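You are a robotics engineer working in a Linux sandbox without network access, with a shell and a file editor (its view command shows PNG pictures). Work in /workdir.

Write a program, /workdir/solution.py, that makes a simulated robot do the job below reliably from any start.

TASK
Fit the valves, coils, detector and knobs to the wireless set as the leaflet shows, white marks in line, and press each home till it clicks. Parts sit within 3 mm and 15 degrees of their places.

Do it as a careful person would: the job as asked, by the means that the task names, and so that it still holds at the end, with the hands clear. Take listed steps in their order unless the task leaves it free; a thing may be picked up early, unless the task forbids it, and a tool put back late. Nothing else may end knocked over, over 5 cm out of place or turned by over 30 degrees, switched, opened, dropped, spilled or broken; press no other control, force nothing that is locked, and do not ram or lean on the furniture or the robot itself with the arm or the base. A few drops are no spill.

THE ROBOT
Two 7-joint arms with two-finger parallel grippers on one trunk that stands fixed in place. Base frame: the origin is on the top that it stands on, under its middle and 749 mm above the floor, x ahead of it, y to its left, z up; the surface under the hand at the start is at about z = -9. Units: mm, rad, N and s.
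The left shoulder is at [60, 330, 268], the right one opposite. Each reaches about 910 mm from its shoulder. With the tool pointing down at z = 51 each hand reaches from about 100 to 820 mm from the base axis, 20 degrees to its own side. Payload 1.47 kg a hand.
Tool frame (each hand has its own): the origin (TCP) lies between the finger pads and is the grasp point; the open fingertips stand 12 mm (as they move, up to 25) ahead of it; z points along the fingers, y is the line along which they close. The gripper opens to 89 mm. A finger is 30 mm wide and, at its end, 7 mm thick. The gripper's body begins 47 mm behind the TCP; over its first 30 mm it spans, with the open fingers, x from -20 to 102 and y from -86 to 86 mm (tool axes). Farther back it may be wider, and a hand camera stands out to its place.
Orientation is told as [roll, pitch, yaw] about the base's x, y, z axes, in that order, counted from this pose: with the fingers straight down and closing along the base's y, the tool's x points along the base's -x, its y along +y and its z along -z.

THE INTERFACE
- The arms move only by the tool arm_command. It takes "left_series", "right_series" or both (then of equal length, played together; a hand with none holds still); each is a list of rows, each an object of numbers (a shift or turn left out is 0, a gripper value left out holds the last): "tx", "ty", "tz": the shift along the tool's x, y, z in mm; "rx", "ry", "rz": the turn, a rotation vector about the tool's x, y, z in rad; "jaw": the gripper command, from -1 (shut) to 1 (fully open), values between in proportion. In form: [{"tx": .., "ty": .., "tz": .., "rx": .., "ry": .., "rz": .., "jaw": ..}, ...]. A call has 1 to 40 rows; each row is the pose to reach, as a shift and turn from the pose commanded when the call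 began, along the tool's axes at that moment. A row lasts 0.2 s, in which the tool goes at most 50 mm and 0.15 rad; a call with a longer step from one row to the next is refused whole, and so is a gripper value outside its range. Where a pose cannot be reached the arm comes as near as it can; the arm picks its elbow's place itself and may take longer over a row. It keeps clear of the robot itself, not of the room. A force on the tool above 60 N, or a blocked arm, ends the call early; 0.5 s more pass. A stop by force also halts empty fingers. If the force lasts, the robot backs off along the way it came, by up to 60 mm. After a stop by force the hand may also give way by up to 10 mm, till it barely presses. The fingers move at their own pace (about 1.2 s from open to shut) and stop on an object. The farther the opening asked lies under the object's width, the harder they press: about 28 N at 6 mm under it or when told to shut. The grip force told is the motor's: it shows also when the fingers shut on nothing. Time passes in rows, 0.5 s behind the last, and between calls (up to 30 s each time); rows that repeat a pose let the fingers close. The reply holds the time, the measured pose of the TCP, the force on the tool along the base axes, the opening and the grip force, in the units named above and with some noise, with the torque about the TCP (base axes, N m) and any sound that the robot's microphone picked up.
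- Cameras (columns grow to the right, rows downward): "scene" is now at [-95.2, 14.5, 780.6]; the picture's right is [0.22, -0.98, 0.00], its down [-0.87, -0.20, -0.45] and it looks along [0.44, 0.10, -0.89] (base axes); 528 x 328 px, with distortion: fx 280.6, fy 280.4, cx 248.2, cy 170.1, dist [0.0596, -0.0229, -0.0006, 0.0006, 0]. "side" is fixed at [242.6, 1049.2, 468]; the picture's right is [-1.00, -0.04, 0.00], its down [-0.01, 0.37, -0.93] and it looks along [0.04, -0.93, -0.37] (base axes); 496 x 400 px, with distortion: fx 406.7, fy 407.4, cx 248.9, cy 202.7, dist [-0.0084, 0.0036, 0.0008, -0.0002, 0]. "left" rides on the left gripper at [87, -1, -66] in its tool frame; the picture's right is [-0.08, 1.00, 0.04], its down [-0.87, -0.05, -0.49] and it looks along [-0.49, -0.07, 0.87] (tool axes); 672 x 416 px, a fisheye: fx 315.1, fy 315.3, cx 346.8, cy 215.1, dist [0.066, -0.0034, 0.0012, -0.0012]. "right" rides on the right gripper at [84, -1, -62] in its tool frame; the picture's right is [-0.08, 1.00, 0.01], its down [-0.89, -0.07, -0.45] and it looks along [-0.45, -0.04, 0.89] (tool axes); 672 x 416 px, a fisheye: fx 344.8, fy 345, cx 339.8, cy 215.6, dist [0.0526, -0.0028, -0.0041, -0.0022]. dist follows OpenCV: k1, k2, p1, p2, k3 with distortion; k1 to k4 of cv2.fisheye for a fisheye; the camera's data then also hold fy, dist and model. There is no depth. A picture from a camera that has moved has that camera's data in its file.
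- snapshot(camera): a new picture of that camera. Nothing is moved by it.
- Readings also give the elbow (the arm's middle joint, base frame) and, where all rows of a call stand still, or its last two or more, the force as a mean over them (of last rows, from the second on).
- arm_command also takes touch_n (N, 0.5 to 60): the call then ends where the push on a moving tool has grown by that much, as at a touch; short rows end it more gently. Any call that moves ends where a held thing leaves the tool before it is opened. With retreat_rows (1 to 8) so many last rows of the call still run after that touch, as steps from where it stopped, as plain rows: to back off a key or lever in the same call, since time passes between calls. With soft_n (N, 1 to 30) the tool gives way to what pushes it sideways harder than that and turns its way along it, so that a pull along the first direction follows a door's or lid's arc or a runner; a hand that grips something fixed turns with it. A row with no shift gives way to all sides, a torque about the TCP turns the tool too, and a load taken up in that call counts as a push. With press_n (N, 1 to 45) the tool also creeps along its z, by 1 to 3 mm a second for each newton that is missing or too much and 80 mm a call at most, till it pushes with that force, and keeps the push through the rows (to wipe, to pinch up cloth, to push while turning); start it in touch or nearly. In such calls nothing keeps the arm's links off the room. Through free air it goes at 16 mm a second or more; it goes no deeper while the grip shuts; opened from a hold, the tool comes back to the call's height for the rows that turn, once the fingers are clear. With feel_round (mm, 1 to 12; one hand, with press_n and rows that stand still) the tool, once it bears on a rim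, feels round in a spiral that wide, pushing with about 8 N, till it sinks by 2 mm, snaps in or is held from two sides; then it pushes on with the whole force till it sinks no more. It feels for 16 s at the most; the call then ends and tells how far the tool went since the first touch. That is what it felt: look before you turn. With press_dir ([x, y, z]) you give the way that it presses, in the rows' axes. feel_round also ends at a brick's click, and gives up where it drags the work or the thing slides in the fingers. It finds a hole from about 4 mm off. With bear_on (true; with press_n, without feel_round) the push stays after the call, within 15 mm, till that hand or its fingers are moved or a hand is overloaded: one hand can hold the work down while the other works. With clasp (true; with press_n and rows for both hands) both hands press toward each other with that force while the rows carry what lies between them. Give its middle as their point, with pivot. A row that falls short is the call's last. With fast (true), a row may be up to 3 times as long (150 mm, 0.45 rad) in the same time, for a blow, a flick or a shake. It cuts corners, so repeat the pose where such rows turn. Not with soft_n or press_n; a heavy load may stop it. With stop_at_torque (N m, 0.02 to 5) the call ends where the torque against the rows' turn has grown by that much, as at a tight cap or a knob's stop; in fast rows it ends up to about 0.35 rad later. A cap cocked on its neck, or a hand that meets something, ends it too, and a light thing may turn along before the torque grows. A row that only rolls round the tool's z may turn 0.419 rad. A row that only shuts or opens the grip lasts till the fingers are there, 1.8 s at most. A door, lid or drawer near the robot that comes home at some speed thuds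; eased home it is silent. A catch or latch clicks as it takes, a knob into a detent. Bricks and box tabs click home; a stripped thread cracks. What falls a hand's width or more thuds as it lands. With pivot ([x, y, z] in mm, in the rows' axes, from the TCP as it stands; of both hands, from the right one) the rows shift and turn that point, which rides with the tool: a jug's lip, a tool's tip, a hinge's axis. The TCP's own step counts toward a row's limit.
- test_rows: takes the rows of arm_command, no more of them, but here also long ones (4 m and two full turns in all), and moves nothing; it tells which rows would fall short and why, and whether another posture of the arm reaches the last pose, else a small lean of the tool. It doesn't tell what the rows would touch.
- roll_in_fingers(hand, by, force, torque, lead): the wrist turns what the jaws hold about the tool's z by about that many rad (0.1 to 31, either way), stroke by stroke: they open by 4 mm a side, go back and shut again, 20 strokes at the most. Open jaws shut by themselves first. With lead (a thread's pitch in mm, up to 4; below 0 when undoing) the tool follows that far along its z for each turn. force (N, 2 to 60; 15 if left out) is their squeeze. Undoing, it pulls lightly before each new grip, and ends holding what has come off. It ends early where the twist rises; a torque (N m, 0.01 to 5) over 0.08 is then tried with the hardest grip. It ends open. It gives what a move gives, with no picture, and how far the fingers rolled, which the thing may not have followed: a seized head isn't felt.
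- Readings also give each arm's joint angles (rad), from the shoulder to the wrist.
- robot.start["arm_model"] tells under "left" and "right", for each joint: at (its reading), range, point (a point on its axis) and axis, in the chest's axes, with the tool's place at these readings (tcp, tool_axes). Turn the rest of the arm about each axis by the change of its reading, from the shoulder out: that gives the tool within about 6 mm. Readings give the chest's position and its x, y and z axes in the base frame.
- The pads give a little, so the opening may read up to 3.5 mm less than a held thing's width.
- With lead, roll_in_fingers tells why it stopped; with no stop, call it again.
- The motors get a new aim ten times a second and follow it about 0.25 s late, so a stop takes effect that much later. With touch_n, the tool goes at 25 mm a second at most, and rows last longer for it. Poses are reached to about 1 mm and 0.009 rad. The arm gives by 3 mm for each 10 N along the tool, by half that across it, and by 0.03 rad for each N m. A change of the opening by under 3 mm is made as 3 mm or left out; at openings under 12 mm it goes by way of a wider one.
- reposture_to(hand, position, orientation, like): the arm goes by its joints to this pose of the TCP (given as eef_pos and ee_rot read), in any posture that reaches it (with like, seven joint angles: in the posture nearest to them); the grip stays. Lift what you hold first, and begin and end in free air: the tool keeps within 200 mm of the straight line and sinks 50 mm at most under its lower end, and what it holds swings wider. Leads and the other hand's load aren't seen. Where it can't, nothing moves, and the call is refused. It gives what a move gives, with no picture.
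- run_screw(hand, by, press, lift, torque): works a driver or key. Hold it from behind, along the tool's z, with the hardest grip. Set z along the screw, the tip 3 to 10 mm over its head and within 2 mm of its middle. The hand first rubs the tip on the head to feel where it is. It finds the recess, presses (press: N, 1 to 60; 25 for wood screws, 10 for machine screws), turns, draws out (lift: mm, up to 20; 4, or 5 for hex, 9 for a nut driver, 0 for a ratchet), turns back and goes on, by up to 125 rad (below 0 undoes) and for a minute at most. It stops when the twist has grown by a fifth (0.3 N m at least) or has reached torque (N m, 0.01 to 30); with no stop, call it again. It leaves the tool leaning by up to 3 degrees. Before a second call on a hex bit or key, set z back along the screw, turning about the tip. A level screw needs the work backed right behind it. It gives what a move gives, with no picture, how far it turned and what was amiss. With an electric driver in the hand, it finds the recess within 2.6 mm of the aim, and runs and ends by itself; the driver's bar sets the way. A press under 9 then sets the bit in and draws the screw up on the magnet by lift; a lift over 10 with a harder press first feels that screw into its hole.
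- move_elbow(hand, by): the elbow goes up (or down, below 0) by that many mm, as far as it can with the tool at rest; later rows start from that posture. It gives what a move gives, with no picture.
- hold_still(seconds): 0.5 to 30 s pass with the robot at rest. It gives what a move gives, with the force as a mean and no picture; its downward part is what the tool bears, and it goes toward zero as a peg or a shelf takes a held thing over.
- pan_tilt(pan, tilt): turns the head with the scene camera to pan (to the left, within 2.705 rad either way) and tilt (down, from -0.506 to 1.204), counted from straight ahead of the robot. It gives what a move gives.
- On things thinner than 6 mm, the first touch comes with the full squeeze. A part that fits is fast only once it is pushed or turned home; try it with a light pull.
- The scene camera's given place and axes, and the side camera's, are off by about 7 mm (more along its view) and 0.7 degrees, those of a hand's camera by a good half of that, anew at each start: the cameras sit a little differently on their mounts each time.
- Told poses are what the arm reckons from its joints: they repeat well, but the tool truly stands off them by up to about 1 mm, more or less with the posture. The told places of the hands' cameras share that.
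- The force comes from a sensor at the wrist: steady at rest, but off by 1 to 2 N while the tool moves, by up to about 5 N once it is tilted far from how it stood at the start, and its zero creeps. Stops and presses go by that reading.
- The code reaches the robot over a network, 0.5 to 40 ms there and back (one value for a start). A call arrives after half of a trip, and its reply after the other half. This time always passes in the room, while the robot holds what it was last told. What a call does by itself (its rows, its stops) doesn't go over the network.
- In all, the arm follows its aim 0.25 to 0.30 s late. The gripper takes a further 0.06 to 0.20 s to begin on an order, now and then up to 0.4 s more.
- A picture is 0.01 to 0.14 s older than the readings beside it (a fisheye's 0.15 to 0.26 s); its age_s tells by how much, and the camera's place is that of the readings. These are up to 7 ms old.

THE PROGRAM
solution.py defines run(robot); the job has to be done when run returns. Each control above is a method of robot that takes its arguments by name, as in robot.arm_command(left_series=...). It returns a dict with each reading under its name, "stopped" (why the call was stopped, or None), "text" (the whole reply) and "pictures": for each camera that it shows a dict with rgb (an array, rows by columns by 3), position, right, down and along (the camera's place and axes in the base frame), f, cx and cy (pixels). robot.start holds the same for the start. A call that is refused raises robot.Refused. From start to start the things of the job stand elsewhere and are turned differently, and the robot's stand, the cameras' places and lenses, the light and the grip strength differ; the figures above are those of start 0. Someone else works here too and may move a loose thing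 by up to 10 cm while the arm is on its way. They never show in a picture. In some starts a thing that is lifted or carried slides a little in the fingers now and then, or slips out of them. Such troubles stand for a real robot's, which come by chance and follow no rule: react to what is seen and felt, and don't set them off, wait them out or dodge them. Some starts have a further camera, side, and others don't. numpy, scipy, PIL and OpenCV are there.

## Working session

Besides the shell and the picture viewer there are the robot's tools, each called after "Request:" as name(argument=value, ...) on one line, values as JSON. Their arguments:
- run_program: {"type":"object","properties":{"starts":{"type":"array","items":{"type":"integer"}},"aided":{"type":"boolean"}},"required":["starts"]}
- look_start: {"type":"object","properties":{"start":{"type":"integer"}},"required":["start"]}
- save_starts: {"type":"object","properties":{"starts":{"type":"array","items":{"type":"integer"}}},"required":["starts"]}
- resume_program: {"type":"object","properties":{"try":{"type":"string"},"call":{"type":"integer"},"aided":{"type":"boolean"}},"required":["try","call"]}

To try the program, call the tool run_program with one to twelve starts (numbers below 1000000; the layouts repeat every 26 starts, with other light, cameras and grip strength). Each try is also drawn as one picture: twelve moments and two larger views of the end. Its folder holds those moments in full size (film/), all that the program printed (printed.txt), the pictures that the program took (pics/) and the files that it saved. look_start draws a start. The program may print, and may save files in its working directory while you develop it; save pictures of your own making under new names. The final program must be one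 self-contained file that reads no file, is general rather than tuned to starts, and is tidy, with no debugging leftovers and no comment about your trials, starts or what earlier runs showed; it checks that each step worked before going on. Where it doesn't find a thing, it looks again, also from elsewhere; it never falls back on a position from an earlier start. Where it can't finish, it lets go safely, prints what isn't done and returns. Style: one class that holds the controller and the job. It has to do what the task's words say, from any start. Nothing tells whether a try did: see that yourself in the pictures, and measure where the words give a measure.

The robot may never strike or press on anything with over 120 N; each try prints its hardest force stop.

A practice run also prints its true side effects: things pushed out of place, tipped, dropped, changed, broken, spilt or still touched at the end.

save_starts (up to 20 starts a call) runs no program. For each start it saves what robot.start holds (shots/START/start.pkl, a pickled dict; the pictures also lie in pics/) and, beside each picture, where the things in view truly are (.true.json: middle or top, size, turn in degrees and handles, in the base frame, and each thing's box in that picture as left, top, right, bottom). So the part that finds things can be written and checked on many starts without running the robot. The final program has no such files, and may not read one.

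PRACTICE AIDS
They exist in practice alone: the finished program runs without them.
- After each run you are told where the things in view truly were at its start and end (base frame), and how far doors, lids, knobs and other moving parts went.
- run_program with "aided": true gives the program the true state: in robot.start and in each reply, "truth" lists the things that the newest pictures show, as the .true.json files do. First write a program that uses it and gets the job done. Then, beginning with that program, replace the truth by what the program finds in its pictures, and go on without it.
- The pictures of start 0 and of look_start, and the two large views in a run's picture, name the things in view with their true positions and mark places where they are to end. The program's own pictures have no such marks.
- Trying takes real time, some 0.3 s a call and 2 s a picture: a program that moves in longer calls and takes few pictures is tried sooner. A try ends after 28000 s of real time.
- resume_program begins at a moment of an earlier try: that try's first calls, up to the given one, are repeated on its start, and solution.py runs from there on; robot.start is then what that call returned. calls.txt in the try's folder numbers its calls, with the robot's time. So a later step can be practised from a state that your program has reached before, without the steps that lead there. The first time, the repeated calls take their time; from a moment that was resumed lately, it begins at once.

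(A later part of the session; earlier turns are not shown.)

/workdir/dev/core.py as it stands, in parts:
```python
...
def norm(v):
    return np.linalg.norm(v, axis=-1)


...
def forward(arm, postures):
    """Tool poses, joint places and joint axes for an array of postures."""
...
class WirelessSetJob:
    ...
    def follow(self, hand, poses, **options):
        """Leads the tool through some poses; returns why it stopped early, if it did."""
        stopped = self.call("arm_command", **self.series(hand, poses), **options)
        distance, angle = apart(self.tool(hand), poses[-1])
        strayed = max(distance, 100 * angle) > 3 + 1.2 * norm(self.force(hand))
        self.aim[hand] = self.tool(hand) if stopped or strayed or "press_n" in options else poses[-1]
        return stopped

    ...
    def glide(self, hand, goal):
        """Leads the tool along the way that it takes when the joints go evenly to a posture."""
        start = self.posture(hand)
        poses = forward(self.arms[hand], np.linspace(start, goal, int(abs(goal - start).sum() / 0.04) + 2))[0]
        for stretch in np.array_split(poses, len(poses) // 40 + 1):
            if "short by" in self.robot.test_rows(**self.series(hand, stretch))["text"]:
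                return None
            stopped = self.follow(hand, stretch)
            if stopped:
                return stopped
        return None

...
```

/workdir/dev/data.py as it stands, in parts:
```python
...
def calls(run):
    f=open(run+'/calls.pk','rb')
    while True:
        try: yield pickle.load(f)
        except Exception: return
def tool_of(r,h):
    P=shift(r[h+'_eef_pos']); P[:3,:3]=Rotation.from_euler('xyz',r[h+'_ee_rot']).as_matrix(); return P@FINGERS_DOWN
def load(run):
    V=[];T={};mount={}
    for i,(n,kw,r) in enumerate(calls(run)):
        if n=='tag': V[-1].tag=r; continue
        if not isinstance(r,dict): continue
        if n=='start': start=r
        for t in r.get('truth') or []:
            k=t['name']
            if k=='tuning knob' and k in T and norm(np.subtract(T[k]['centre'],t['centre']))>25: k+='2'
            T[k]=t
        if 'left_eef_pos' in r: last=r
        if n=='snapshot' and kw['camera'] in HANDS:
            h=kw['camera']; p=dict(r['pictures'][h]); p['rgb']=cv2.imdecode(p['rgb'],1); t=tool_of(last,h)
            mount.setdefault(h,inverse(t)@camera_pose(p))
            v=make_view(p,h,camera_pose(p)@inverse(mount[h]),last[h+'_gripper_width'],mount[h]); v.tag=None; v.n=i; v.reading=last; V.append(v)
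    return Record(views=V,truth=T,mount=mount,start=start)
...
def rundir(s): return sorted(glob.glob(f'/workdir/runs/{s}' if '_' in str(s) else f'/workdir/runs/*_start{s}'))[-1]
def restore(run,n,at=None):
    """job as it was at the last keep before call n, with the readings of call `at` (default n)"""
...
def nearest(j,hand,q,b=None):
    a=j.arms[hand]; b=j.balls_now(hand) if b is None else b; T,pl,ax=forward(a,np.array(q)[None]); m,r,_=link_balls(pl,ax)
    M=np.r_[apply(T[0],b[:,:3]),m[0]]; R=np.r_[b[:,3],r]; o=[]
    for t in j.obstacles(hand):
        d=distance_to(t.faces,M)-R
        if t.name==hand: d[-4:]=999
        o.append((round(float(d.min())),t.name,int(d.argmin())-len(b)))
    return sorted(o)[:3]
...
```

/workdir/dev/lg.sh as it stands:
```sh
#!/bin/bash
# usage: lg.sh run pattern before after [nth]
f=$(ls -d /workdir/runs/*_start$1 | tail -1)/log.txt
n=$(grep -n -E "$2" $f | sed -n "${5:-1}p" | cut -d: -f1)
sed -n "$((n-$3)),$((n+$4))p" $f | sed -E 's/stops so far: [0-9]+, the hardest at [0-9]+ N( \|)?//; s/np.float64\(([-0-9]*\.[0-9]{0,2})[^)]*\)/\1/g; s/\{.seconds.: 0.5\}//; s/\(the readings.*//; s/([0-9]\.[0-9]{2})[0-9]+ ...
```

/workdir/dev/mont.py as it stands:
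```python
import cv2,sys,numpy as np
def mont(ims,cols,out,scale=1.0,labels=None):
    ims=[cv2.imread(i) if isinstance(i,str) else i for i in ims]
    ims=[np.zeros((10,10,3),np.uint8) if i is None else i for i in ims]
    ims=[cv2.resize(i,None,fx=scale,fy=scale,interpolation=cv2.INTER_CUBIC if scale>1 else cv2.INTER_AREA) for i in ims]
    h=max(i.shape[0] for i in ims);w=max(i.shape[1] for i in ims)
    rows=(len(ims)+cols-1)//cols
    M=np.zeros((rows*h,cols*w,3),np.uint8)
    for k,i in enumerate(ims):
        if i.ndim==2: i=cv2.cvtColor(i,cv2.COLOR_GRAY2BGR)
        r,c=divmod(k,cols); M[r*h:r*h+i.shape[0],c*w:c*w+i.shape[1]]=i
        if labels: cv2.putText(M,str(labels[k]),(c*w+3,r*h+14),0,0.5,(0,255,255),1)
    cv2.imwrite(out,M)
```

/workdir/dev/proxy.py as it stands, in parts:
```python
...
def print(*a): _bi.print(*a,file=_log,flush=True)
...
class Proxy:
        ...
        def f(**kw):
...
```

Request:
run_program(starts=[417,419,427,431,432,433,434,435,436,437,438,439], aided=true)

```text
start 417: the program ran to its end; ended at 1237 s after 814 calls; force stops 0; side effects: none; picture: runs/028_start417/film.png
truly, at the start (base frame, mm): wireless set middle [314.0, 96.0, 39.0], turned -80.0 degrees; green valve middle [551.0, -213.0, 13.0], turned 116.0 degrees; red valve middle [396.0, -318.0, 13.0], turned 145.0 degrees; blue valve middle [276.0, -244.0, 19.0], turned 165.0 degrees; yellow valve middle [210.0, -150.0, 13.0], turned -131.0 degrees; orange coil middle [400.0, 382.0, 5.0], turned -43.0 degrees; purple coil middle [475.0, 446.0, 5.0], turned -162.0 degrees; crystal detector middle [254.0, 486.0, 5.0], turned 84.0 degrees; tuning knob middle [58.0, 202.0, 8.0], turned -75.0 degrees; small knob middle [90.0,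 475.0, 8.0], turned 89.0 degrees; tuning knob middle [323.0, 491.0, 8.0], turned -157.0 degrees; leaflet middle [574.0, 144.0, 127.0], turned -85.0 degrees; valve block middle [358.0, -190.0, 2.0], turned -81.0 degrees
truly, at the end (base frame, mm): wireless set middle [315.0, 96.0, 39.0], turned -80.0 degrees; green valve middle [371.0, 36.0, 107.0], turned -80.0 degrees; red valve middle [348.0, 160.0, 107.0], turned -81.0 degrees; blue valve middle [382.0, -26.0, 107.0], turned -79.0 degrees; yellow valve middle [360.0, 98.0, 107.0], turned -79.0 degrees; orange coil middle [336.0, 230.0, 108.0], turned -80.0 degrees; purple coil middle [255.0, 215.0, 102.0], turned -79.0 degrees; crystal detector middle [268.0, 146.0, 89.0], turned -80.0 degrees; tuning knob middle [300.0, -41.0, 78.0], turned -79.0 degrees; small knob middle [290.0, 17.0, 78.0], turned 16.0 degrees; tuning knob middle [279.0, 75.0, 78.0], turned -81.0 degrees
PRESS small knob False 18 -6.1
TROUBLE red valve it slipped out of the fingers
VERDICT OK 1/-1 1/1 1 2 2 2 2/-1 1/1 1/0 1/1
real 1722 cpu 198

start 419: the program ran to its end; ended at 1224 s after 808 calls; force stops 0; side effects: none; picture: runs/028_start419/film.png
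truly, at the start (base frame, mm): wireless set middle [296.0, -15.0, 39.0], turned -80.0 degrees; green valve middle [545.0, -218.0, 16.0], turned -87.0 degrees; red valve middle [231.0, -337.0, 16.0], turned 145.0 degrees; blue valve middle [432.0, -442.0, 16.0], turned -126.0 degrees; yellow valve middle [498.0, -287.0, 16.0], turned 94.0 degrees; orange coil middle [421.0, 207.0, 8.0], turned 161.0 degrees; purple coil middle [422.0, 415.0, 8.0], turned -87.0 degrees; crystal detector middle [426.0, 59.0, 8.0], turned 78.0 degrees; tuning knob middle [62.0, 84.0, 11.0], turned 99.0 degrees; small knob middle [341.0, 334.0, 11.0], turned -127.0 degrees; tuning knob middle [226.0, 351.0, 11.0], turned 177.0 degrees; coil block middle [294.0, 235.0, 38.0], turned 98.0 degrees; leaflet middle [617.0, 54.0, 127.0], turned -77.0 degrees; valve block middle [359.0, -309.0, 6.0], turned -76.0 degrees
truly, at the end (base frame, mm): wireless set middle [297.0, -15.0, 39.0], turned -80.0 degrees; green valve middle [349.0, -72.0, 103.0], turned -79.0 degrees; red valve middle [329.0, 44.0, 103.0], turned -81.0 degrees; blue valve middle [358.0, -130.0, 103.0], turned -79.0 degrees; yellow valve middle [339.0, -14.0, 103.0], turned -80.0 degrees; orange coil middle [318.0, 108.0, 104.0], turned -80.0 degrees; purple coil middle [243.0, 96.0, 98.0], turned -81.0 degrees; crystal detector middle [254.0, 31.0, 86.0], turned -80.0 degrees; tuning knob middle [263.0, -34.0, 76.0], turned -82.0 degrees; small knob middle [272.0, -89.0, 76.0], turned 158.0 degrees; tuning knob middle [281.0, -143.0, 76.0], turned -80.0 degrees
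TROUBLE crystal detector it slipped out of the fingers
TROUBLE purple coil it is no longer where it was
VERDICT OK 1/-2 2/0 2 1 1 2 1/-1 1/0 1/1 2/1
real 1586 cpu 198

start 427: the program ran to its end; ended at 1317 s after 871 calls; force stops 0; side effects: none; picture: runs/028_start427/film.png
truly, at the start (base frame, mm): wireless set middle [528.0, 36.0, 37.0], turned -107.0 degrees; green valve middle [372.0, -185.0, 14.0], turned 44.0 degrees; red valve middle [241.0, 102.0, 14.0], turned 63.0 degrees; blue valve middle [128.0, -143.0, 14.0], turned -7.0 degrees; yellow valve middle [243.0, -185.0, 14.0], turned 135.0 degrees; orange coil middle [555.0, -247.0, 7.0], turned 179.0 degrees; purple coil middle [671.0, -74.0, 7.0], turned -93.0 degrees; crystal detector middle [900.0, -369.0, 7.0], turned -44.0 degrees; tuning knob middle [749.0, -338.0, 10.0], turned -23.0 degrees; small knob middle [814.0, 69.0, 10.0], turned 99.0 degrees; tuning knob middle [764.0, -443.0, 10.0], turned 43.0 degrees; leaflet middle [407.0, -412.0, 134.0], turned 173.0 degrees; valve block middle [213.0, -45.0, 4.0], turned 123.0 degrees; coil block middle [730.0, -197.0, 8.0], turned 164.0 degrees
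truly, at the end (base frame, mm): wireless set middle [528.0, 36.0, 37.0], turned -107.0 degrees; green valve middle [549.0, -37.0, 100.0], turned -104.0 degrees; red valve middle [582.0, 75.0, 100.0], turned -108.0 degrees; blue valve middle [532.0, -93.0, 101.0], turned -108.0 degrees; yellow valve middle [566.0, 18.0, 100.0], turned -108.0 degrees; orange coil middle [601.0, 137.0, 101.0], turned 74.0 degrees; purple coil middle [529.0, 158.0, 96.0], turned 74.0 degrees; crystal detector middle [511.0, 96.0, 84.0], turned 73.0 degrees; tuning knob middle [458.0, -71.0, 74.0], turned -107.0 degrees; small knob middle [474.0, -19.0, 74.0], turned -9.0 degrees; tuning knob middle [490.0, 34.0, 74.0], turned -106.0 degrees
drag crystal detector [-31. 147.   0.] [ 0.64  0.   -0.77]
TROUBLE purple coil the set had to be measured anew
TROUBLE orange coil it slipped out of the fingers
VERDICT OK 1/1 1/0 2 2 2 2 1/-1 1/-1 1/3 1/-1
real 1792 cpu 217

start 431: the program ran to its end; ended at 1770 s after 1138 calls; force stops 0; side effects: none; picture: runs/028_start431/film.png
truly, at the start (base frame, mm): wireless set middle [331.0, 19.0, 40.0], turned -84.0 degrees; green valve middle [157.0, -102.0, 16.0], turned 80.0 degrees; red valve middle [485.0, -9.0, 16.0], turned -21.0 degrees; blue valve middle [260.0, -255.0, 15.0], turned 42.0 degrees; yellow valve middle [169.0, -278.0, 15.0], turned -156.0 degrees; orange coil middle [293.0, 455.0, 7.0], turned 86.0 degrees; purple coil middle [452.0, 460.0, 7.0], turned -145.0 degrees; crystal detector middle [171.0, -10.0, 8.0], turned -100.0 degrees; tuning knob middle [70.0, 70.0, 11.0], turned 122.0 degrees; small knob middle [452.0, 307.0, 11.0], turned 143.0 degrees; tuning knob middle [96.0, 218.0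, 11.0], turned 151.0 degrees; coil block middle [337.0, 292.0, 9.0], turned -92.0 degrees; valve block middle [385.0, -262.0, 5.0], turned 95.0 degrees; leaflet middle [646.0, 35.0, 138.0], turned -81.0 degrees
truly, at the end (base frame, mm): 
TROUBLE crystal detector it slipped out of the fingers
TROUBLE crystal detector the fingers missed it
TROUBLE crystal detector the fingers missed it
TROUBLE crystal detector the fingers missed it
LOST crystal detector LookupError('it is nowhere to be seen')
LOST crystal detector LookupError('it is nowhere to be seen')
NOT FITTED crystal detector
real 2279 cpu 381

start 432: the program ran to its end; ended at 1122 s after 743 calls; force stops 0; side effects: none; picture: runs/028_start432/film.png
truly, at the start (base frame, mm): 
truly, at the end (base frame, mm): wireless set middle [318.0, 98.0, 33.0], turned -95.0 degrees; green valve middle [355.0, 27.0, 100.0], turned -95.0 degrees; red valve middle [367.0, 150.0, 100.0], turned -97.0 degrees; blue valve middle [349.0, -35.0, 100.0], turned -94.0 degrees; yellow valve middle [361.0, 88.0, 100.0], turned -96.0 degrees; orange coil middle [373.0, 218.0, 101.0], turned -95.0 degrees; purple coil middle [294.0, 225.0, 95.0], turned -95.0 degrees; crystal detector middle [287.0, 157.0, 82.0], turned -95.0 degrees; tuning knob middle [269.0, -27.0, 72.0], turned -95.0 degrees; small knob middle [274.0, 30.0, 72.0], turned 140.0 degrees; tuning knob middle [279.0, 88.0, 72.0], turned -94.0 degrees
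rake yellow valve [30. 63.  0.] [-0.46  0.12 -0.88]
VERDICT OK 1/1 1/0 1 1 2 2 1/-2 1/-1 1/0 2/1
real 1564 cpu 198

start 433: the program ran to its end; ended at 1695 s after 1018 calls; force stops 0; side effects: none; picture: runs/028_start433/film.png
truly, at the start (base frame, mm): wireless set middle [332.0, -179.0, 40.0], turned -51.0 degrees; green valve middle [610.0, -298.0, 14.0], turned 126.0 degrees; red valve middle [412.0, -562.0, 14.0], turned 19.0 degrees; blue valve middle [298.0, -435.0, 14.0], turned -139.0 degrees; yellow valve middle [562.0, -520.0, 14.0], turned 155.0 degrees; orange coil middle [122.0, -40.0, 5.0], turned -117.0 degrees; purple coil middle [45.0, 107.0, 5.0], turned -76.0 degrees; crystal detector middle [94.0, -189.0, 6.0], turned -82.0 degrees; tuning knob middle [134.0, 213.0, 9.0], turned -25.0 degrees; small knob middle [429.0, -97.0, 9.0], turned 58.0 degrees; tuning knob middle [249.0, 215.0, 9.0], turned -43.0 degrees; valve block middle [502.0, -388.0, 2.0], turned -52.0 degrees; leaflet middle [568.0, 26.0, 138.0], turned -48.0 degrees; coil block middle [188.0, 60.0, 7.0], turned -46.0 degrees
truly, at the end (base frame, mm): wireless set middle [332.0, -179.0, 40.0], turned -51.0 degrees; green valve middle [413.0, -206.0, 111.0], turned -52.0 degrees; red valve middle [331.0, -104.0, 111.0], turned -51.0 degrees; blue valve middle [454.0, -257.0, 111.0], turned -51.0 degrees; yellow valve middle [372.0, -155.0, 111.0], turned -51.0 degrees; orange coil middle [286.0, -47.0, 112.0], turned 128.0 degrees; purple coil middle [219.0, -100.0, 106.0], turned -52.0 degrees; crystal detector middle [265.0, -157.0, 92.0], turned 129.0 degrees; tuning knob middle [387.0, -312.0, 81.0], turned -50.0 degrees; small knob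 middle [348.0, -264.0, 81.0], turned 13.0 degrees; tuning knob middle [310.0, -216.0, 81.0], turned -53.0 degrees
TROUBLE crystal detector the right arm finds no way to its goal
drag orange coil [-26. -15.   0.] [-0.41 -0.71 -0.58]
drag orange coil [  -7. -100.    0.] [-0.33  0.34 -0.88]
TROUBLE orange coil the left arm finds no way to its goal
TROUBLE orange coil the left arm stopped (left hand): the held thing left the tool; the commanded pose is now 
drag orange coil [23. 19.  0.] [-0.12 -0.46 -0.88]
drag orange coil [22. 21.  0.] [ 0.29  0.17 -0.94]
drag orange coil [22. 20.  0.] [ 0.01 -0.   -1.  ]
VERDICT OK 1/-2 1/1 1 1 2 2 1/0 1/0 1/-1 1/0
real 2280 cpu 345

start 434: the program ran to its end; ended at 1141 s after 737 calls; force stops 0; side effects: none; picture: runs/028_start434/film.png
truly, at the start (base frame, mm): wireless set middle [307.0, 5.0, 40.0], turned 79.0 degrees; green valve middle [314.0, -369.0, 20.0], turned -89.0 degrees; red valve middle [140.0, -186.0, 15.0], turned 90.0 degrees; blue valve middle [472.0, -178.0, 14.0], turned -119.0 degrees; yellow valve middle [494.0, -292.0, 14.0], turned 42.0 degrees; orange coil middle [430.0, 416.0, 6.0], turned -176.0 degrees; purple coil middle [494.0, -15.0, 7.0], turned 47.0 degrees; crystal detector middle [231.0, 282.0, 7.0], turned -78.0 degrees; tuning knob middle [572.0, 346.0, 10.0], turned -110.0 degrees; small knob middle [535.0, 231.0, 10.0], turned -29.0 degrees; tuning knob middle [303.0, 500.0, 10.0], turned 23.0 degrees; coil block middle [418.0, 260.0, 8.0], turned -84.0 degrees; valve block middle [333.0, -276.0, 4.0], turned -104.0 degrees; leaflet middle [674.0, -43.0, 125.0], turned -91.0 degrees
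truly, at the end (base frame, mm): wireless set middle [307.0, 5.0, 40.0], turned 79.0 degrees; green valve middle [277.0, 81.0, 108.0], turned 79.0 degrees; red valve middle [253.0, -42.0, 108.0], turned 79.0 degrees; blue valve middle [289.0, 143.0, 108.0], turned 79.0 degrees; yellow valve middle [265.0, 20.0, 108.0], turned 80.0 degrees; orange coil middle [239.0, -111.0, 109.0], turned 79.0 degrees; purple coil middle [319.0, -126.0, 103.0], turned -101.0 degrees; crystal detector middle [332.0, -58.0, 90.0], turned 79.0 degrees; tuning knob middle [348.0, 12.0, 79.0], turned 80.0 degrees; small knob middle [359.0, 70.0, 79.0], turned -35.0 degrees; tuning knob middle [370.0, 127.0, 79.0], turned 80.0 degrees
TROUBLE red valve it slipped out of the fingers
VERDICT OK 1/1 0/1 1 1 1 1 1/0 1/1 1/0 1/0
real 1594 cpu 198

start 435: the program ran to its end; ended at 1200 s after 793 calls; force stops 0; side effects: none; picture: runs/028_start435/film.png
truly, at the start (base frame, mm): wireless set middle [223.0, -38.0, 35.0], turned -104.0 degrees; green valve middle [454.0, -67.0, 12.0], turned -17.0 degrees; red valve middle [425.0, -263.0, 17.0], turned 33.0 degrees; blue valve middle [177.0, -398.0, 12.0], turned 92.0 degrees; yellow valve middle [562.0, -212.0, 12.0], turned -46.0 degrees; orange coil middle [421.0, 198.0, 5.0], turned -16.0 degrees; purple coil middle [417.0, 51.0, 5.0], turned -111.0 degrees; crystal detector middle [83.0, 221.0, 5.0], turned -5.0 degrees; tuning knob middle [410.0, 335.0, 8.0], turned -176.0 degrees; small knob middle [148.0, 304.0, 8.0], turned 72.0 degrees; tuning knob middle [304.0, 348.0, 8.0], turned 72.0 degrees; leaflet middle [597.0, 59.0, 130.0], turned -81.0 degrees; coil block middle [309.0, 235.0, 6.0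], turned -53.0 degrees; valve block middle [348.0, -316.0, 2.0], turned -76.0 degrees
truly, at the end (base frame, mm): wireless set middle [223.0, -38.0, 35.0], turned -104.0 degrees; green valve middle [248.0, -108.0, 98.0], turned -104.0 degrees; red valve middle [275.0, 3.0, 98.0], turned -103.0 degrees; blue valve middle [234.0, -165.0, 98.0], turned -104.0 degrees; yellow valve middle [261.0, -53.0, 98.0], turned -104.0 degrees; orange coil middle [290.0, 66.0, 99.0], turned -104.0 degrees; purple coil middle [218.0, 83.0, 93.0], turned 76.0 degrees; crystal detector middle [203.0, 21.0, 81.0], turned -103.0 degrees; tuning knob middle [186.0, -42.0, 71.0], turned -104.0 degrees; small knob middle [173.0, -95.0, 71.0], turned 58.0 degrees; tuning knob middle [160.0, -147.0, 71.0], turned -103.0 degrees
PRESS small knob False 31 -4.8
drag crystal detector [168. 142.   0.] [-0.63  0.32 -0.71]
VERDICT OK 0/0 1/1 1 0 1 2 1/1 1/0 2/0 1/0
real 1629 cpu 178

start 436: the program ran to its end; ended at 1264 s after 792 calls; force stops 0; side effects: none; picture: runs/028_start436/film.png
truly, at the start (base frame, mm): wireless set middle [384.0, -34.0, 37.0], turned 99.0 degrees; green valve middle [266.0, -421.0, 12.0], turned -141.0 degrees; red valve middle [461.0, -436.0, 12.0], turned 41.0 degrees; blue valve middle [125.0, -147.0, 12.0], turned 95.0 degrees; yellow valve middle [168.0, -217.0, 13.0], turned 107.0 degrees; orange coil middle [279.0, 430.0, 4.0], turned -152.0 degrees; purple coil middle [85.0, 102.0, 4.0], turned 136.0 degrees; crystal detector middle [282.0, 321.0, 5.0], turned -2.0 degrees; tuning knob middle [186.0, 417.0, 8.0], turned -150.0 degrees; small knob middle [425.0, 272.0, 8.0], turned -18.0 degrees; tuning knob middle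 [377.0, 348.0, 8.0], turned 171.0 degrees; leaflet middle [612.0, 17.0, 119.0], turned -85.0 degrees; coil block middle [292.0, 231.0, 6.0], turned -83.0 degrees; valve block middle [380.0, -318.0, 2.0], turned -100.0 degrees
truly, at the end (base frame, mm): wireless set middle [384.0, -34.0, 37.0], turned 99.0 degrees; green valve middle [331.0, 26.0, 104.0], turned 100.0 degrees; red valve middle [351.0, -96.0, 104.0], turned 99.0 degrees; blue valve middle [321.0, 87.0, 104.0], turned 99.0 degrees; yellow valve middle [341.0, -35.0, 104.0], turned 98.0 degrees; orange coil middle [361.0, -164.0, 105.0], turned -81.0 degrees; purple coil middle [439.0, -151.0, 99.0], turned 99.0 degrees; crystal detector middle [428.0, -83.0, 86.0], turned -81.0 degrees; tuning knob middle [400.0, 100.0, 75.0], turned 99.0 degrees; small knob middle [410.0, 43.0, 75.0], turned -11.0 degrees; tuning knob middle [419.0, -14.0, 75.0], turned 97.0 degrees
TROUBLE orange coil the set had to be measured anew
TROUBLE green valve the fingers missed it
VERDICT OK 0/-2 1/0 0 1 1 1 2/0 1/-1 1/1 1/0
real 1697 cpu 188

start 437: the program ran to its end; ended at 1114 s after 734 calls; force stops 0; side effects: none; picture: runs/028_start437/film.png
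truly, at the start (base frame, mm): wireless set middle [201.0, -62.0, 43.0], turned -87.0 degrees; green valve middle [375.0, -164.0, 16.0], turned -10.0 degrees; red valve middle [392.0, -27.0, 16.0], turned 134.0 degrees; blue valve middle [473.0, -272.0, 16.0], turned -31.0 degrees; yellow valve middle [230.0, -478.0, 16.0], turned 68.0 degrees; orange coil middle [371.0, 304.0, 8.0], turned 82.0 degrees; purple coil middle [100.0, 208.0, 8.0], turned -139.0 degrees; crystal detector middle [422.0, 173.0, 8.0], turned 124.0 degrees; tuning knob middle [202.0, 313.0, 11.0], turned 105.0 degrees; small knob middle [341.0, 122.0, 11.0], turned 150.0 degrees; tuning knob middle [261.0, 441.0, 11.0], turned -120.0 degrees; leaflet middle [612.0, -60.0, 123.0], turned -87.0 degrees; coil block middle [283.0, 209.0, 41.0], turned 97.0 degrees; valve block middle [324.0, -335.0, 5.0], turned -82.0 degrees
truly, at the end (base frame, mm): wireless set middle [201.0, -62.0, 43.0], turned -87.0 degrees; green valve middle [251.0, -132.0, 114.0], turned -88.0 degrees; red valve middle [244.0, -1.0, 114.0], turned -89.0 degrees; blue valve middle [253.0, -198.0, 114.0], turned -86.0 degrees; yellow valve middle [247.0, -66.0, 114.0], turned -88.0 degrees; orange coil middle [241.0, 73.0, 115.0], turned 93.0 degrees; purple coil middle [156.0, 69.0, 109.0], turned -87.0 degrees; crystal detector middle [159.0, -4.0, 95.0], turned -87.0 degrees; tuning knob middle [161.0, -79.0, 84.0], turned -87.0 degrees; small knob middle [164.0, -140.0, 84.0], turned 158.0 degrees; tuning knob middle [167.0, -202.0, 84.0], turned -87.0 degrees
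drag purple coil [134. 175.   0.] [-0.45  0.12 -0.88]
VERDICT OK 1/0 1/0 1 1 1 1 1/-2 1/-1 1/-1 2/1
real 1555 cpu 187

start 438: the program ran to its end; ended at 1239 s after 829 calls; force stops 0; side effects: none; picture: runs/028_start438/film.png
truly, at the start (base frame, mm): wireless set middle [276.0, -97.0, 38.0], turned -94.0 degrees; green valve middle [432.0, -399.0, 12.0], turned -37.0 degrees; red valve middle [439.0, -270.0, 12.0], turned -59.0 degrees; blue valve middle [41.0, -432.0, 12.0], turned 118.0 degrees; yellow valve middle [276.0, -519.0, 12.0], turned -46.0 degrees; orange coil middle [480.0, 268.0, 3.0], turned -99.0 degrees; purple coil middle [115.0, -123.0, 3.0], turned -90.0 degrees; crystal detector middle [424.0, 365.0, 4.0], turned 107.0 degrees; tuning knob middle [102.0, 114.0, 7.0], turned 140.0 degrees; small knob middle [349.0, 293.0, 7.0], turned 100.0 degrees; tuning knob middle [180.0, 211.0, 7.0], turned 177.0 degrees; leaflet middle [612.0, -68.0, 136.0], turned -95.0 degrees; valve block middle [284.0, -391.0, 0.0], turned -93.0 degrees; coil block middle [325.0, 153.0, 5.0], turned -93.0 degrees
truly, at the end (base frame, mm): wireless set middle [276.0, -97.0, 38.0], turned -94.0 degrees; green valve middle [317.0, -172.0, 110.0], turned -94.0 degrees; red valve middle [326.0, -40.0, 109.0], turned -93.0 degrees; blue valve middle [313.0, -238.0, 109.0], turned -94.0 degrees; yellow valve middle [322.0, -106.0, 110.0], turned -93.0 degrees; orange coil middle [331.0, 33.0, 110.0], turned -93.0 degrees; purple coil middle [246.0, 39.0, 104.0], turned -94.0 degrees; crystal detector middle [241.0, -35.0, 91.0], turned -94.0 degrees; tuning knob middle [226.0, -232.0, 79.0], turned -94.0 degrees; small knob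 middle [230.0, -170.0, 79.0], turned 14.0 degrees; tuning knob middle [234.0, -109.0, 79.0], turned -94.0 degrees
PRESS tuning knob False 30 -4.7
PRESS small knob False 20 -6.0
drag blue valve [99. 12.  0.] [-0.32  0.56 -0.77]
VERDICT OK 1/0 0/0 1 2 2 1 1/1 1/1 1/0 0/0
real 1695 cpu 188

start 439: the program ran to its end; ended at 1234 s after 762 calls; force stops 1, the hardest at 106 N; side effects: none; picture: runs/028_start439/film.png
truly, at the start (base frame, mm): 
truly, at the end (base frame, mm): wireless set middle [324.0, -45.0, 35.0], turned -91.0 degrees; green valve middle [366.0, -111.0, 100.0], turned -90.0 degrees; red valve middle [368.0, 9.0, 100.0], turned -91.0 degrees; blue valve middle [364.0, -171.0, 100.0], turned -90.0 degrees; yellow valve middle [367.0, -51.0, 100.0], turned -91.0 degrees; orange coil middle [369.0, 76.0, 101.0], turned -90.0 degrees; purple coil middle [291.0, 77.0, 95.0], turned -91.0 degrees; crystal detector middle [290.0, 10.0, 83.0], turned 89.0 degrees; tuning knob middle [287.0, -58.0, 72.0], turned -91.0 degrees; small knob middle [287.0, -114.0, 72.0], turned -133.0 degrees; tuning knob middle [286.0, -170.0, 72.0], turned -90.0 degrees
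drag orange coil [61. 79.  0.] [-0.39 -0.59 -0.71]
TROUBLE green valve the right arm stopped (right hand): the force on the tool passed its limit at 106 N (the r
VERDICT OK 0/0 1/1 1 1 1 1 1/0 1/0 1/1 1/1
real 1632 cpu 184
```

```bash
cd /workdir/dev; W=200 ./lg.sh 439 "passed its limit" 16 6; echo; W=170 ./lg.sh 431 "TROUBLE crystal" 14 40 | grep -v "look_at/look [lr]"
```

```text
  #605 next_step/take/set_jaw r t970.7 p[352.5, -425.8, 26.9] F[-0.2, 0.5, 0.5] w33.5 g27.5  
  #606 rise/move/follow r t972.2 p[352.2, -425.8, 81.6] F[-0.2, 0.2, -0.1] w33.5 g27.3  
  #607 next_step/take/look r t973.2 p[352.6, -425.5, 81.6] F[-0.2, 0.6, -0.4] w33.5 g27.4  
  #608 next_step/take/look snap right
in hand 0.89  1.14
grip [-0.14 -0.75 -0.05] [-0.   -0.    0.01] OFF [ 0.14  0.48 55.59] yaw -9.4 tilt 87
GOAL green valve False 4.4 [ 564.   -340.     -5.17]
  #609 rise/move/follow r t977.0 p[351.5, -425.6, 201.8] F[0.0, 0.6, -0.2] w33.5 g27.5   cpu 2.0
  #610 swing/swing/swing REFUSED it found no way there; nothing moved
  #612 swing/glide/follow r t983.2 p[441.1, -446.5, 267.7] F[-0.3, 0.2, -0.4] w33.5 g27.2  
  #614 swing/glide/follow r t989.3 p[523.0, -444.0, 337.3] F[-0.4, 0.5, -0.1] w33.5 g26.9  
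  #616 swing/glide/follow r t995.5 p[593.5, -415.7, 392.0] F[-0.1, 0.4, -0.5] w33.5 g27.0  
  #617 <genexpr>/swing/swing REFUSED it found no way there; nothing moved
  #619 swing/glide/follow r t1003.2 p[651.6, -376.3, 439.6] F[-0.7, 0.8, -0.4] w33.5 g26.8  
  #621 swing/glide/follow r t1011.0 p[696.6, -319.8, 437.5] F[0.0, 0.5, -0.6] w33.5 g27.2  
  #623 swing/glide/follow r t1018.7 p[719.8, -271.3, 389.0] F[-0.4, 0.9, -0.4] w33.5 g27.0  
  #624 travel/<genexpr>/swing r t1020.8 p[635.4, -266.2, 152.5] F[-2.8, -6.5, -8.0] w33.5 g27.0   stopped (right hand): the force on the tool passed its limit at 106 N 
TROUBLE green valve the right arm stopped (right hand): the force on the tool passed its limit at 106 N (the r
  #625 rise/move/follow r t1022.1 p[634.1, -257.0, 192.8] F[-0.1, 0.4, -0.6] w33.5 g27.1  
GOAL green valve False 4.2 [ 564.   -340.     -5.17]
  #626 travel/<genexpr>/swing r t1027.7 p[573.7, -348.5, 159.3] F[-0.4, 0.0, -0.2] w33.5 g27.2   cpu 3.6
  #627 travel/move/follow r t1029.4 p[573.9, -351.7, 118.4] F[-0.1, 0.4, -0.1] w33.5 g26.8  
  #628 next_step/deliver/look r t1030.4 p[573.9, -351.7, 118.4] F[0.0, 0.4, -0.2] w33.5 g27.1  

PLAN crystal detector left True 2.8 (25, 1.6) [540.46 345.89   7.63] [289.55  71.04  77.75]
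  #254 next_step/take/set_jaw l t392.4 p[559.9, 409.6, 125.0] F[0.5, 0.0, -0.2] w48.8 g0.0   cpu 4.5
  #255 travel/<genexpr>/swing l t394.6 p[540.3, 385.6, 119.9] F[0.1, -0.2, -0.3] w48.8 g0.2  
  #256 travel/move/follow l t395.5 p[540.3, 385.1, 80.5] F[0.4, 0.0, -0.1] w48.8 g0.2  
  #257 next_step/take/look l t396.6 p[540.1, 385.1, 80.8] F[0.3, -0.1, -0.1] w48.8 g0.0  
  #258 next_step/take/look snap left
confirm 0.64 (0.10, 0.00)
  both 0.70 (0.09, 0.00) low -0.00 [0. 1. 0.] OFF [-0.55  0.46 -0.37] yaw 0.1 tilt 90
  #259 take/move/follow l t397.8 p[540.2, 385.6, 59.7] F[0.3, -0.2, -0.1] w48.8 g0.2  
  #260 take/move/follow l t399.8 p[540.4, 385.8, 24.5] F[0.3, 0.0, 0.0] w48.8 g0.1 {'touch_n': 7} 
  #261 next_step/take/set_jaw l t401.1 p[540.4, 385.9, 24.6] F[0.3, 0.1, 0.3] w39.6 g23.1  
  #262 rise/move/follow l t403.0 p[540.4, 386.1, 80.0] F[0.4, -0.2, -0.2] w30.8 g0.1  stopped in row 5 (left hand): the held thing left the tool; the commanded pose is no
  #263 next_step/take/look l t404.0 p[540.4, 386.0, 79.8] F[0.5, -0.4, -0.1] w30.8 g0.0  
  #264 next_step/take/look snap left
TROUBLE crystal detector it slipped out of the fingers
  #265 back_off/let_go/set_jaw l t405.4 p[540.5, 386.1, 79.8] F[0.5, -0.4, -0.3] w48.8 g0.1  
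  #266 rise/move/follow l t406.9 p[539.8, 385.6, 134.9] F[0.1, -0.2, -0.3] w48.8 g0.1  
  #267 rise/move/follow l t408.3 p[540.1, 385.8, 175.0] F[0.2, -0.3, -0.2] w48.8 g0.0  
  #268 travel/<genexpr>/swing l t409.6 p[573.6, 453.3, 89.1] F[0.5, -0.3, -0.3] w48.8 g0.1  
  #270 spot/look_at/look snap left
  #271 travel/<genexpr>/swing l t412.4 p[567.2, 342.1, 134.7] F[0.6, 0.1, 0.0] w48.8 g0.2  
  #273 spot/look_at/look snap left
spot crystal detector [(0.16, 72, 0.3), (0.0, 45, 1.0), (-0.0, 0, -0.01)]
  #274 rise/move/follow l t419.0 p[567.2, 342.2, 214.8] F[0.8, 0.0, -0.2] w48.8 g0.0   cpu 4.4
  #275 travel/<genexpr>/swing l t419.9 p[542.3, 299.4, 244.1] F[0.4, 0.3, -0.4] w48.8 g0.1  
  #277 spot/look_at/look snap left
  #278 rise/move/follow l t422.3 p[542.2, 299.7, 324.5] F[0.6, 0.1, -0.3] w48.8 g0.1  
  #279 travel/<genexpr>/swing l t423.9 p[597.8, 495.4, 198.6] F[0.5, 0.1, -0.1] w48.8 g0.1  
  #281 spot/look_at/look snap left
spot crystal detector [(0.21, 72, -0.36), (0.01, 131, -0.0), (0.0, 0, -0.01)]
  #282 travel/<genexpr>/swing l t430.7 p[600.6, 518.7, 105.5] F[0.9, 0.0, -0.6] w48.8 g0.0   cpu 4.9
  #284 spot/look_at/look snap left
  #285 travel/<genexpr>/swing l t433.3 p[609.0, 436.2, 146.2] F[0.5, 0.0, -0.2] w48.8 g0.1  
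  #287 spot/look_at/look snap left
spot crystal detector [(0.24, 3, 0.36), (0.17, 2, -0.36), (0.0, 41, 1.0)]
located OFF [ 2.4  -1.77  5.36] yaw -179.7 tilt 180
PLAN crystal detector left True 3.3 (55, 0.4) [560.5  427.92  22.6 ] [289.55  71.04  77.75]
  #288 next_step/take/set_jaw l t439.2 p[609.0, 436.4, 146.4] F[0.6, -0.1, -0.2] w48.8 g0.1   cpu 3.9
  #289 travel/<genexpr>/swing l t441.6 p[590.5, 406.2, 98.0] F[1.0, 0.0, -0.5] w48.8 g0.1  
  #290 next_step/take/look l t442.6 p[590.7, 406.2, 97.8] F[0.9, 0.2, -0.4] w48.8 g0.0  
  #291 next_step/take/look snap left
confirm 0.49 (0.42, 0.05)
  both 0.41 (0.40, 0.00) low 15.74 [0.   0.93 0.36] OFF [ 2.69 -2.15  5.35] yaw -179.6 tilt 180
  #292 take/move/follow l t443.7 p[591.2, 405.9, 77.5] F[0.7, 0.0, -0.3] w48.8 g0.1  
  #293 take/move/follow l t445.7 p[590.3, 405.9, 42.7] F[0.8, -0.1, -0.3] w48.8 g0.1 {'touch_n': 7} 
  #294 next_step/take/set_jaw l t447.0 p[590.3, 405.9, 42.6] F[0.7, -0.2, -0.2] w30.8 g0.0  
  #295 next_step/take/set_jaw l t448.4 p[590.3, 405.9, 42.6] F[0.8, -0.1, -0.1] w48.8 g0.1  
TROUBLE crystal detector the fingers missed it
  #296 rise/move/follow l t449.8 p[590.2, 405.8, 83.3] F[0.8, 0.1, -0.2] w48.8 g0.0  
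```

```bash
cd /workdir/dev; cat > tmp.py <<'E'
from data import *
run=rundir(439)
j,p=restore(439,623)
for i,(nm,kw,r) in enumerate(calls(run)):
    if 609<=i<=626:
        if nm=='reposture_to': print(i,'like',np.array(kw['like']),np.array(kw['position'])); like=np.array(kw['like'])
        if i==624: a,b=prev,like; stop=np.array(r['right_joint angles'])
        if isinstance(r,dict) and 'right_joint angles' in r: print(i,'   q',np.array(r['right_joint angles'])); prev=np.array(r['right_joint angles'])
for q in np.linspace(a,b,12): print(forward(j.arms['right'],q[None])[0][0,:3,3],nearest(j,'right',q))
print('stop',nearest(j,'right',stop)); print(j.arms['right'].limits)
print([(f.points.min(0),f.points.max(0)) for f in j.furniture if f.name=='leaflet'])
E
OMP_NUM_THREADS=1 python3 tmp.py
```

```text
609    q [ 0.69 -0.77 -0.62  2.67  2.28 -0.72 -2.38]
610 like [ 0.42 -0.32 -0.41  2.24  1.79 -0.05 -1.63] [ 594.41 -416.55  392.21]
612    q [ 0.59 -0.62 -0.55  2.53  2.15 -0.5  -2.18]
614    q [ 0.48 -0.47 -0.47  2.37  2.03 -0.26 -1.96]
616    q [ 0.65 -0.35 -0.61  2.18  2.   -0.12 -1.9 ]
617 like [ 0.15  0.14 -0.2   1.81  1.3   0.63 -0.88] [ 720.61 -272.06  389.65]
619    q [ 0.87 -0.25 -0.8   2.05  1.75  0.03 -1.61]
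621    q [ 0.87 -0.04 -0.87  1.93  1.51  0.36 -1.22]
623    q [ 0.83  0.21 -0.95  1.8   1.43  0.75 -0.91]
624 like [-0.38  1.04  0.23  0.94  0.32  1.99  0.62] [ 573.75 -350.25  118.75]
624    q [ 0.01  0.89 -0.14  0.98  0.49  1.77  0.38]
625    q [-0.01  0.88 -0.11  0.88  0.51  1.87  0.42]
626 like [-0.38  1.01  0.24  0.89  0.33  2.06  0.66] [ 573.75 -350.25  158.75]
626    q [-0.38  0.99  0.23  0.91  0.34  2.05  0.65]
[ 720.11 -271.22  390.07] [(60, 'leaflet', -40), (199, 'post', 7), (215, 'post', 7)]
[ 723.76 -242.04  366.33] [(35, 'leaflet', -40), (194, 'post', 7), (210, 'right', 3)]
[ 722.62 -220.48  333.31] [(1, 'leaflet', -40), (190, 'post', 7), (218, 'post', 7)]
[ 716.52 -207.45  295.36] [(-24, 'leaflet', -34), (189, 'post', 7), (212, 'post', 7)]
[ 705.71 -202.9   256.52] [(-32, 'leaflet', -29), (191, 'post', 7), (204, 'post', 7)]
[ 690.95 -206.19  220.09] [(-42, 'leaflet', -22), (195, 'post', 7), (204, 'post', 7)]
[ 673.32 -216.48  188.41] [(-38, 'leaflet', -23), (201, 'post', 7), (209, 'set', -9)]
[ 654.   -232.94  162.77] [(-35, 'leaflet', -58), (203, 'set', -9), (203, 'set', 7)]
[ 634.02 -254.94  143.57] [(-26, 'leaflet', -49), (193, 'set', -40), (194, 'set', 7)]
[ 614.02 -282.03  130.44] [(0, 'leaflet', -52), (170, 'set', -40), (184, 'set', 7)]
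[ 594.08 -313.9   122.54] [(34, 'leaflet', -75), (149, 'set', -40), (171, 'block', -40)]
[ 573.75 -350.25  118.75] [(73, 'leaflet', -75), (129, 'set', -40), (158, 'block', -40)]
stop [(-27, 'leaflet', -52), (185, 'set', 7), (185, 'set', 7)]
[[-3.05 -2.02 -3.05 -0.05 -3.05 -1.66 -3.05]
 [ 3.05  2.06  3.05  3.16  3.05  3.11  3.05]]
[(array([ 535.57, -264.6 ,   -5.17]), array([797.88, 164.2 , 294.83]))]
```

```bash
cd /workdir/dev; cat > tmp.py <<'E'
from data import *
def one(run):
    A=[];G=[];pend=None;prev=None
    for i,(nm,kw,r) in enumerate(calls(run)):
        if pend is not None and nm not in('test_rows',) and not (nm=='arm_command' and lastnm=='test_rows'):
            h,like,pos=pend; G.append((abs(np.array(prev[h+'_joint angles'])-like).max(),norm(np.subtract(prev[h+'_eef_pos'],pos)))); pend=None
        if nm=='reposture_to':
            h=kw['hand']
            if isinstance(r,dict): A.append(np.array(r[h+'_joint angles'])-kw['like'])
            else: pend=h,np.array(kw['like']),kw['position']
        if isinstance(r,dict) and 'left_eef_pos' in r: prev=r
        lastnm=nm
    return A,G
R=Pool(2).map(one,sorted(glob.glob('/workdir/runs/02[678]_*')))
A=np.array(sum([r[0] for r in R],[])); G=np.array(sum([r[1] for r in R],[])); m=abs(A).max(1)
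print(len(A),[(t,int((m>t).sum())) for t in (.03,.05,.08,.12,.2,.3,.5,1)]); print(A[np.argsort(-m)[:12]]); print(len(G)); print(G[np.argsort(G[:,0])].T)
E
OMP_NUM_THREADS=1 python3 tmp.py
```

```text
5529 [(0.03, 2330), (0.05, 1361), (0.08, 570), (0.12, 320), (0.2, 134), (0.3, 53), (0.5, 6), (1, 1)]
[[ 0.64  0.08 -0.3  -0.07 -0.56 -0.63  1.98]
 [-0.7   0.    0.7  -0.   -0.02  0.01  0.02]
 [-0.57  0.    0.57  0.   -0.01 -0.    0.02]
 [ 0.54  0.   -0.55 -0.    0.01  0.   -0.01]
 [-0.5   0.    0.51 -0.   -0.02  0.01  0.01]
 [ 0.5  -0.   -0.5   0.   -0.01 -0.    0.  ]
 [-0.48  0.    0.49 -0.   -0.02  0.    0.01]
 [-0.48  0.    0.48 -0.   -0.01 -0.    0.01]
 [-0.47  0.    0.47 -0.   -0.02  0.    0.01]
 [-0.47  0.    0.47  0.   -0.02  0.    0.01]
 [-0.46  0.01  0.47 -0.01 -0.02  0.01  0.01]
 [-0.46  0.    0.47 -0.   -0.03  0.01  0.02]]
55
[[  0.     0.01   0.01   0.02   0.03   0.05   0.06   0.06   0.07   0.09   0.12   0.13   0.13   0.14   0.15   0.15   0.16   0.19   0.2    0.2    0.21   0.22   0.24   0.24   0.24   0.26   0.27   0.27
    0.28   0.3    0.31   0.31   0.31   0.34   0.37   0.39   0.4    0.4    0.49   0.55   0.66   0.68   0.7    0.76   0.82   0.85   1.     1.01   1.68   1.99   2.25   2.25   2.26   2.68   3.22]
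 [  1.01   0.93   0.37   0.4    1.65   2.14   0.98   1.32   2.33   1.79   1.34   2.46   1.83   0.3    2.78   1.4    3.07   1.24   0.62   0.78   0.75   1.18   1.7    0.98   1.01   1.42   1.26   0.65
    1.19   1.63   0.42   2.48   0.7    2.74   1.55   0.77 180.38   1.49   1.13   2.28   0.38   0.71   0.95   1.29   1.44   2.35   1.16   0.81   1.33   0.84   1.64   0.92   1.54   2.46 600.96]]
```

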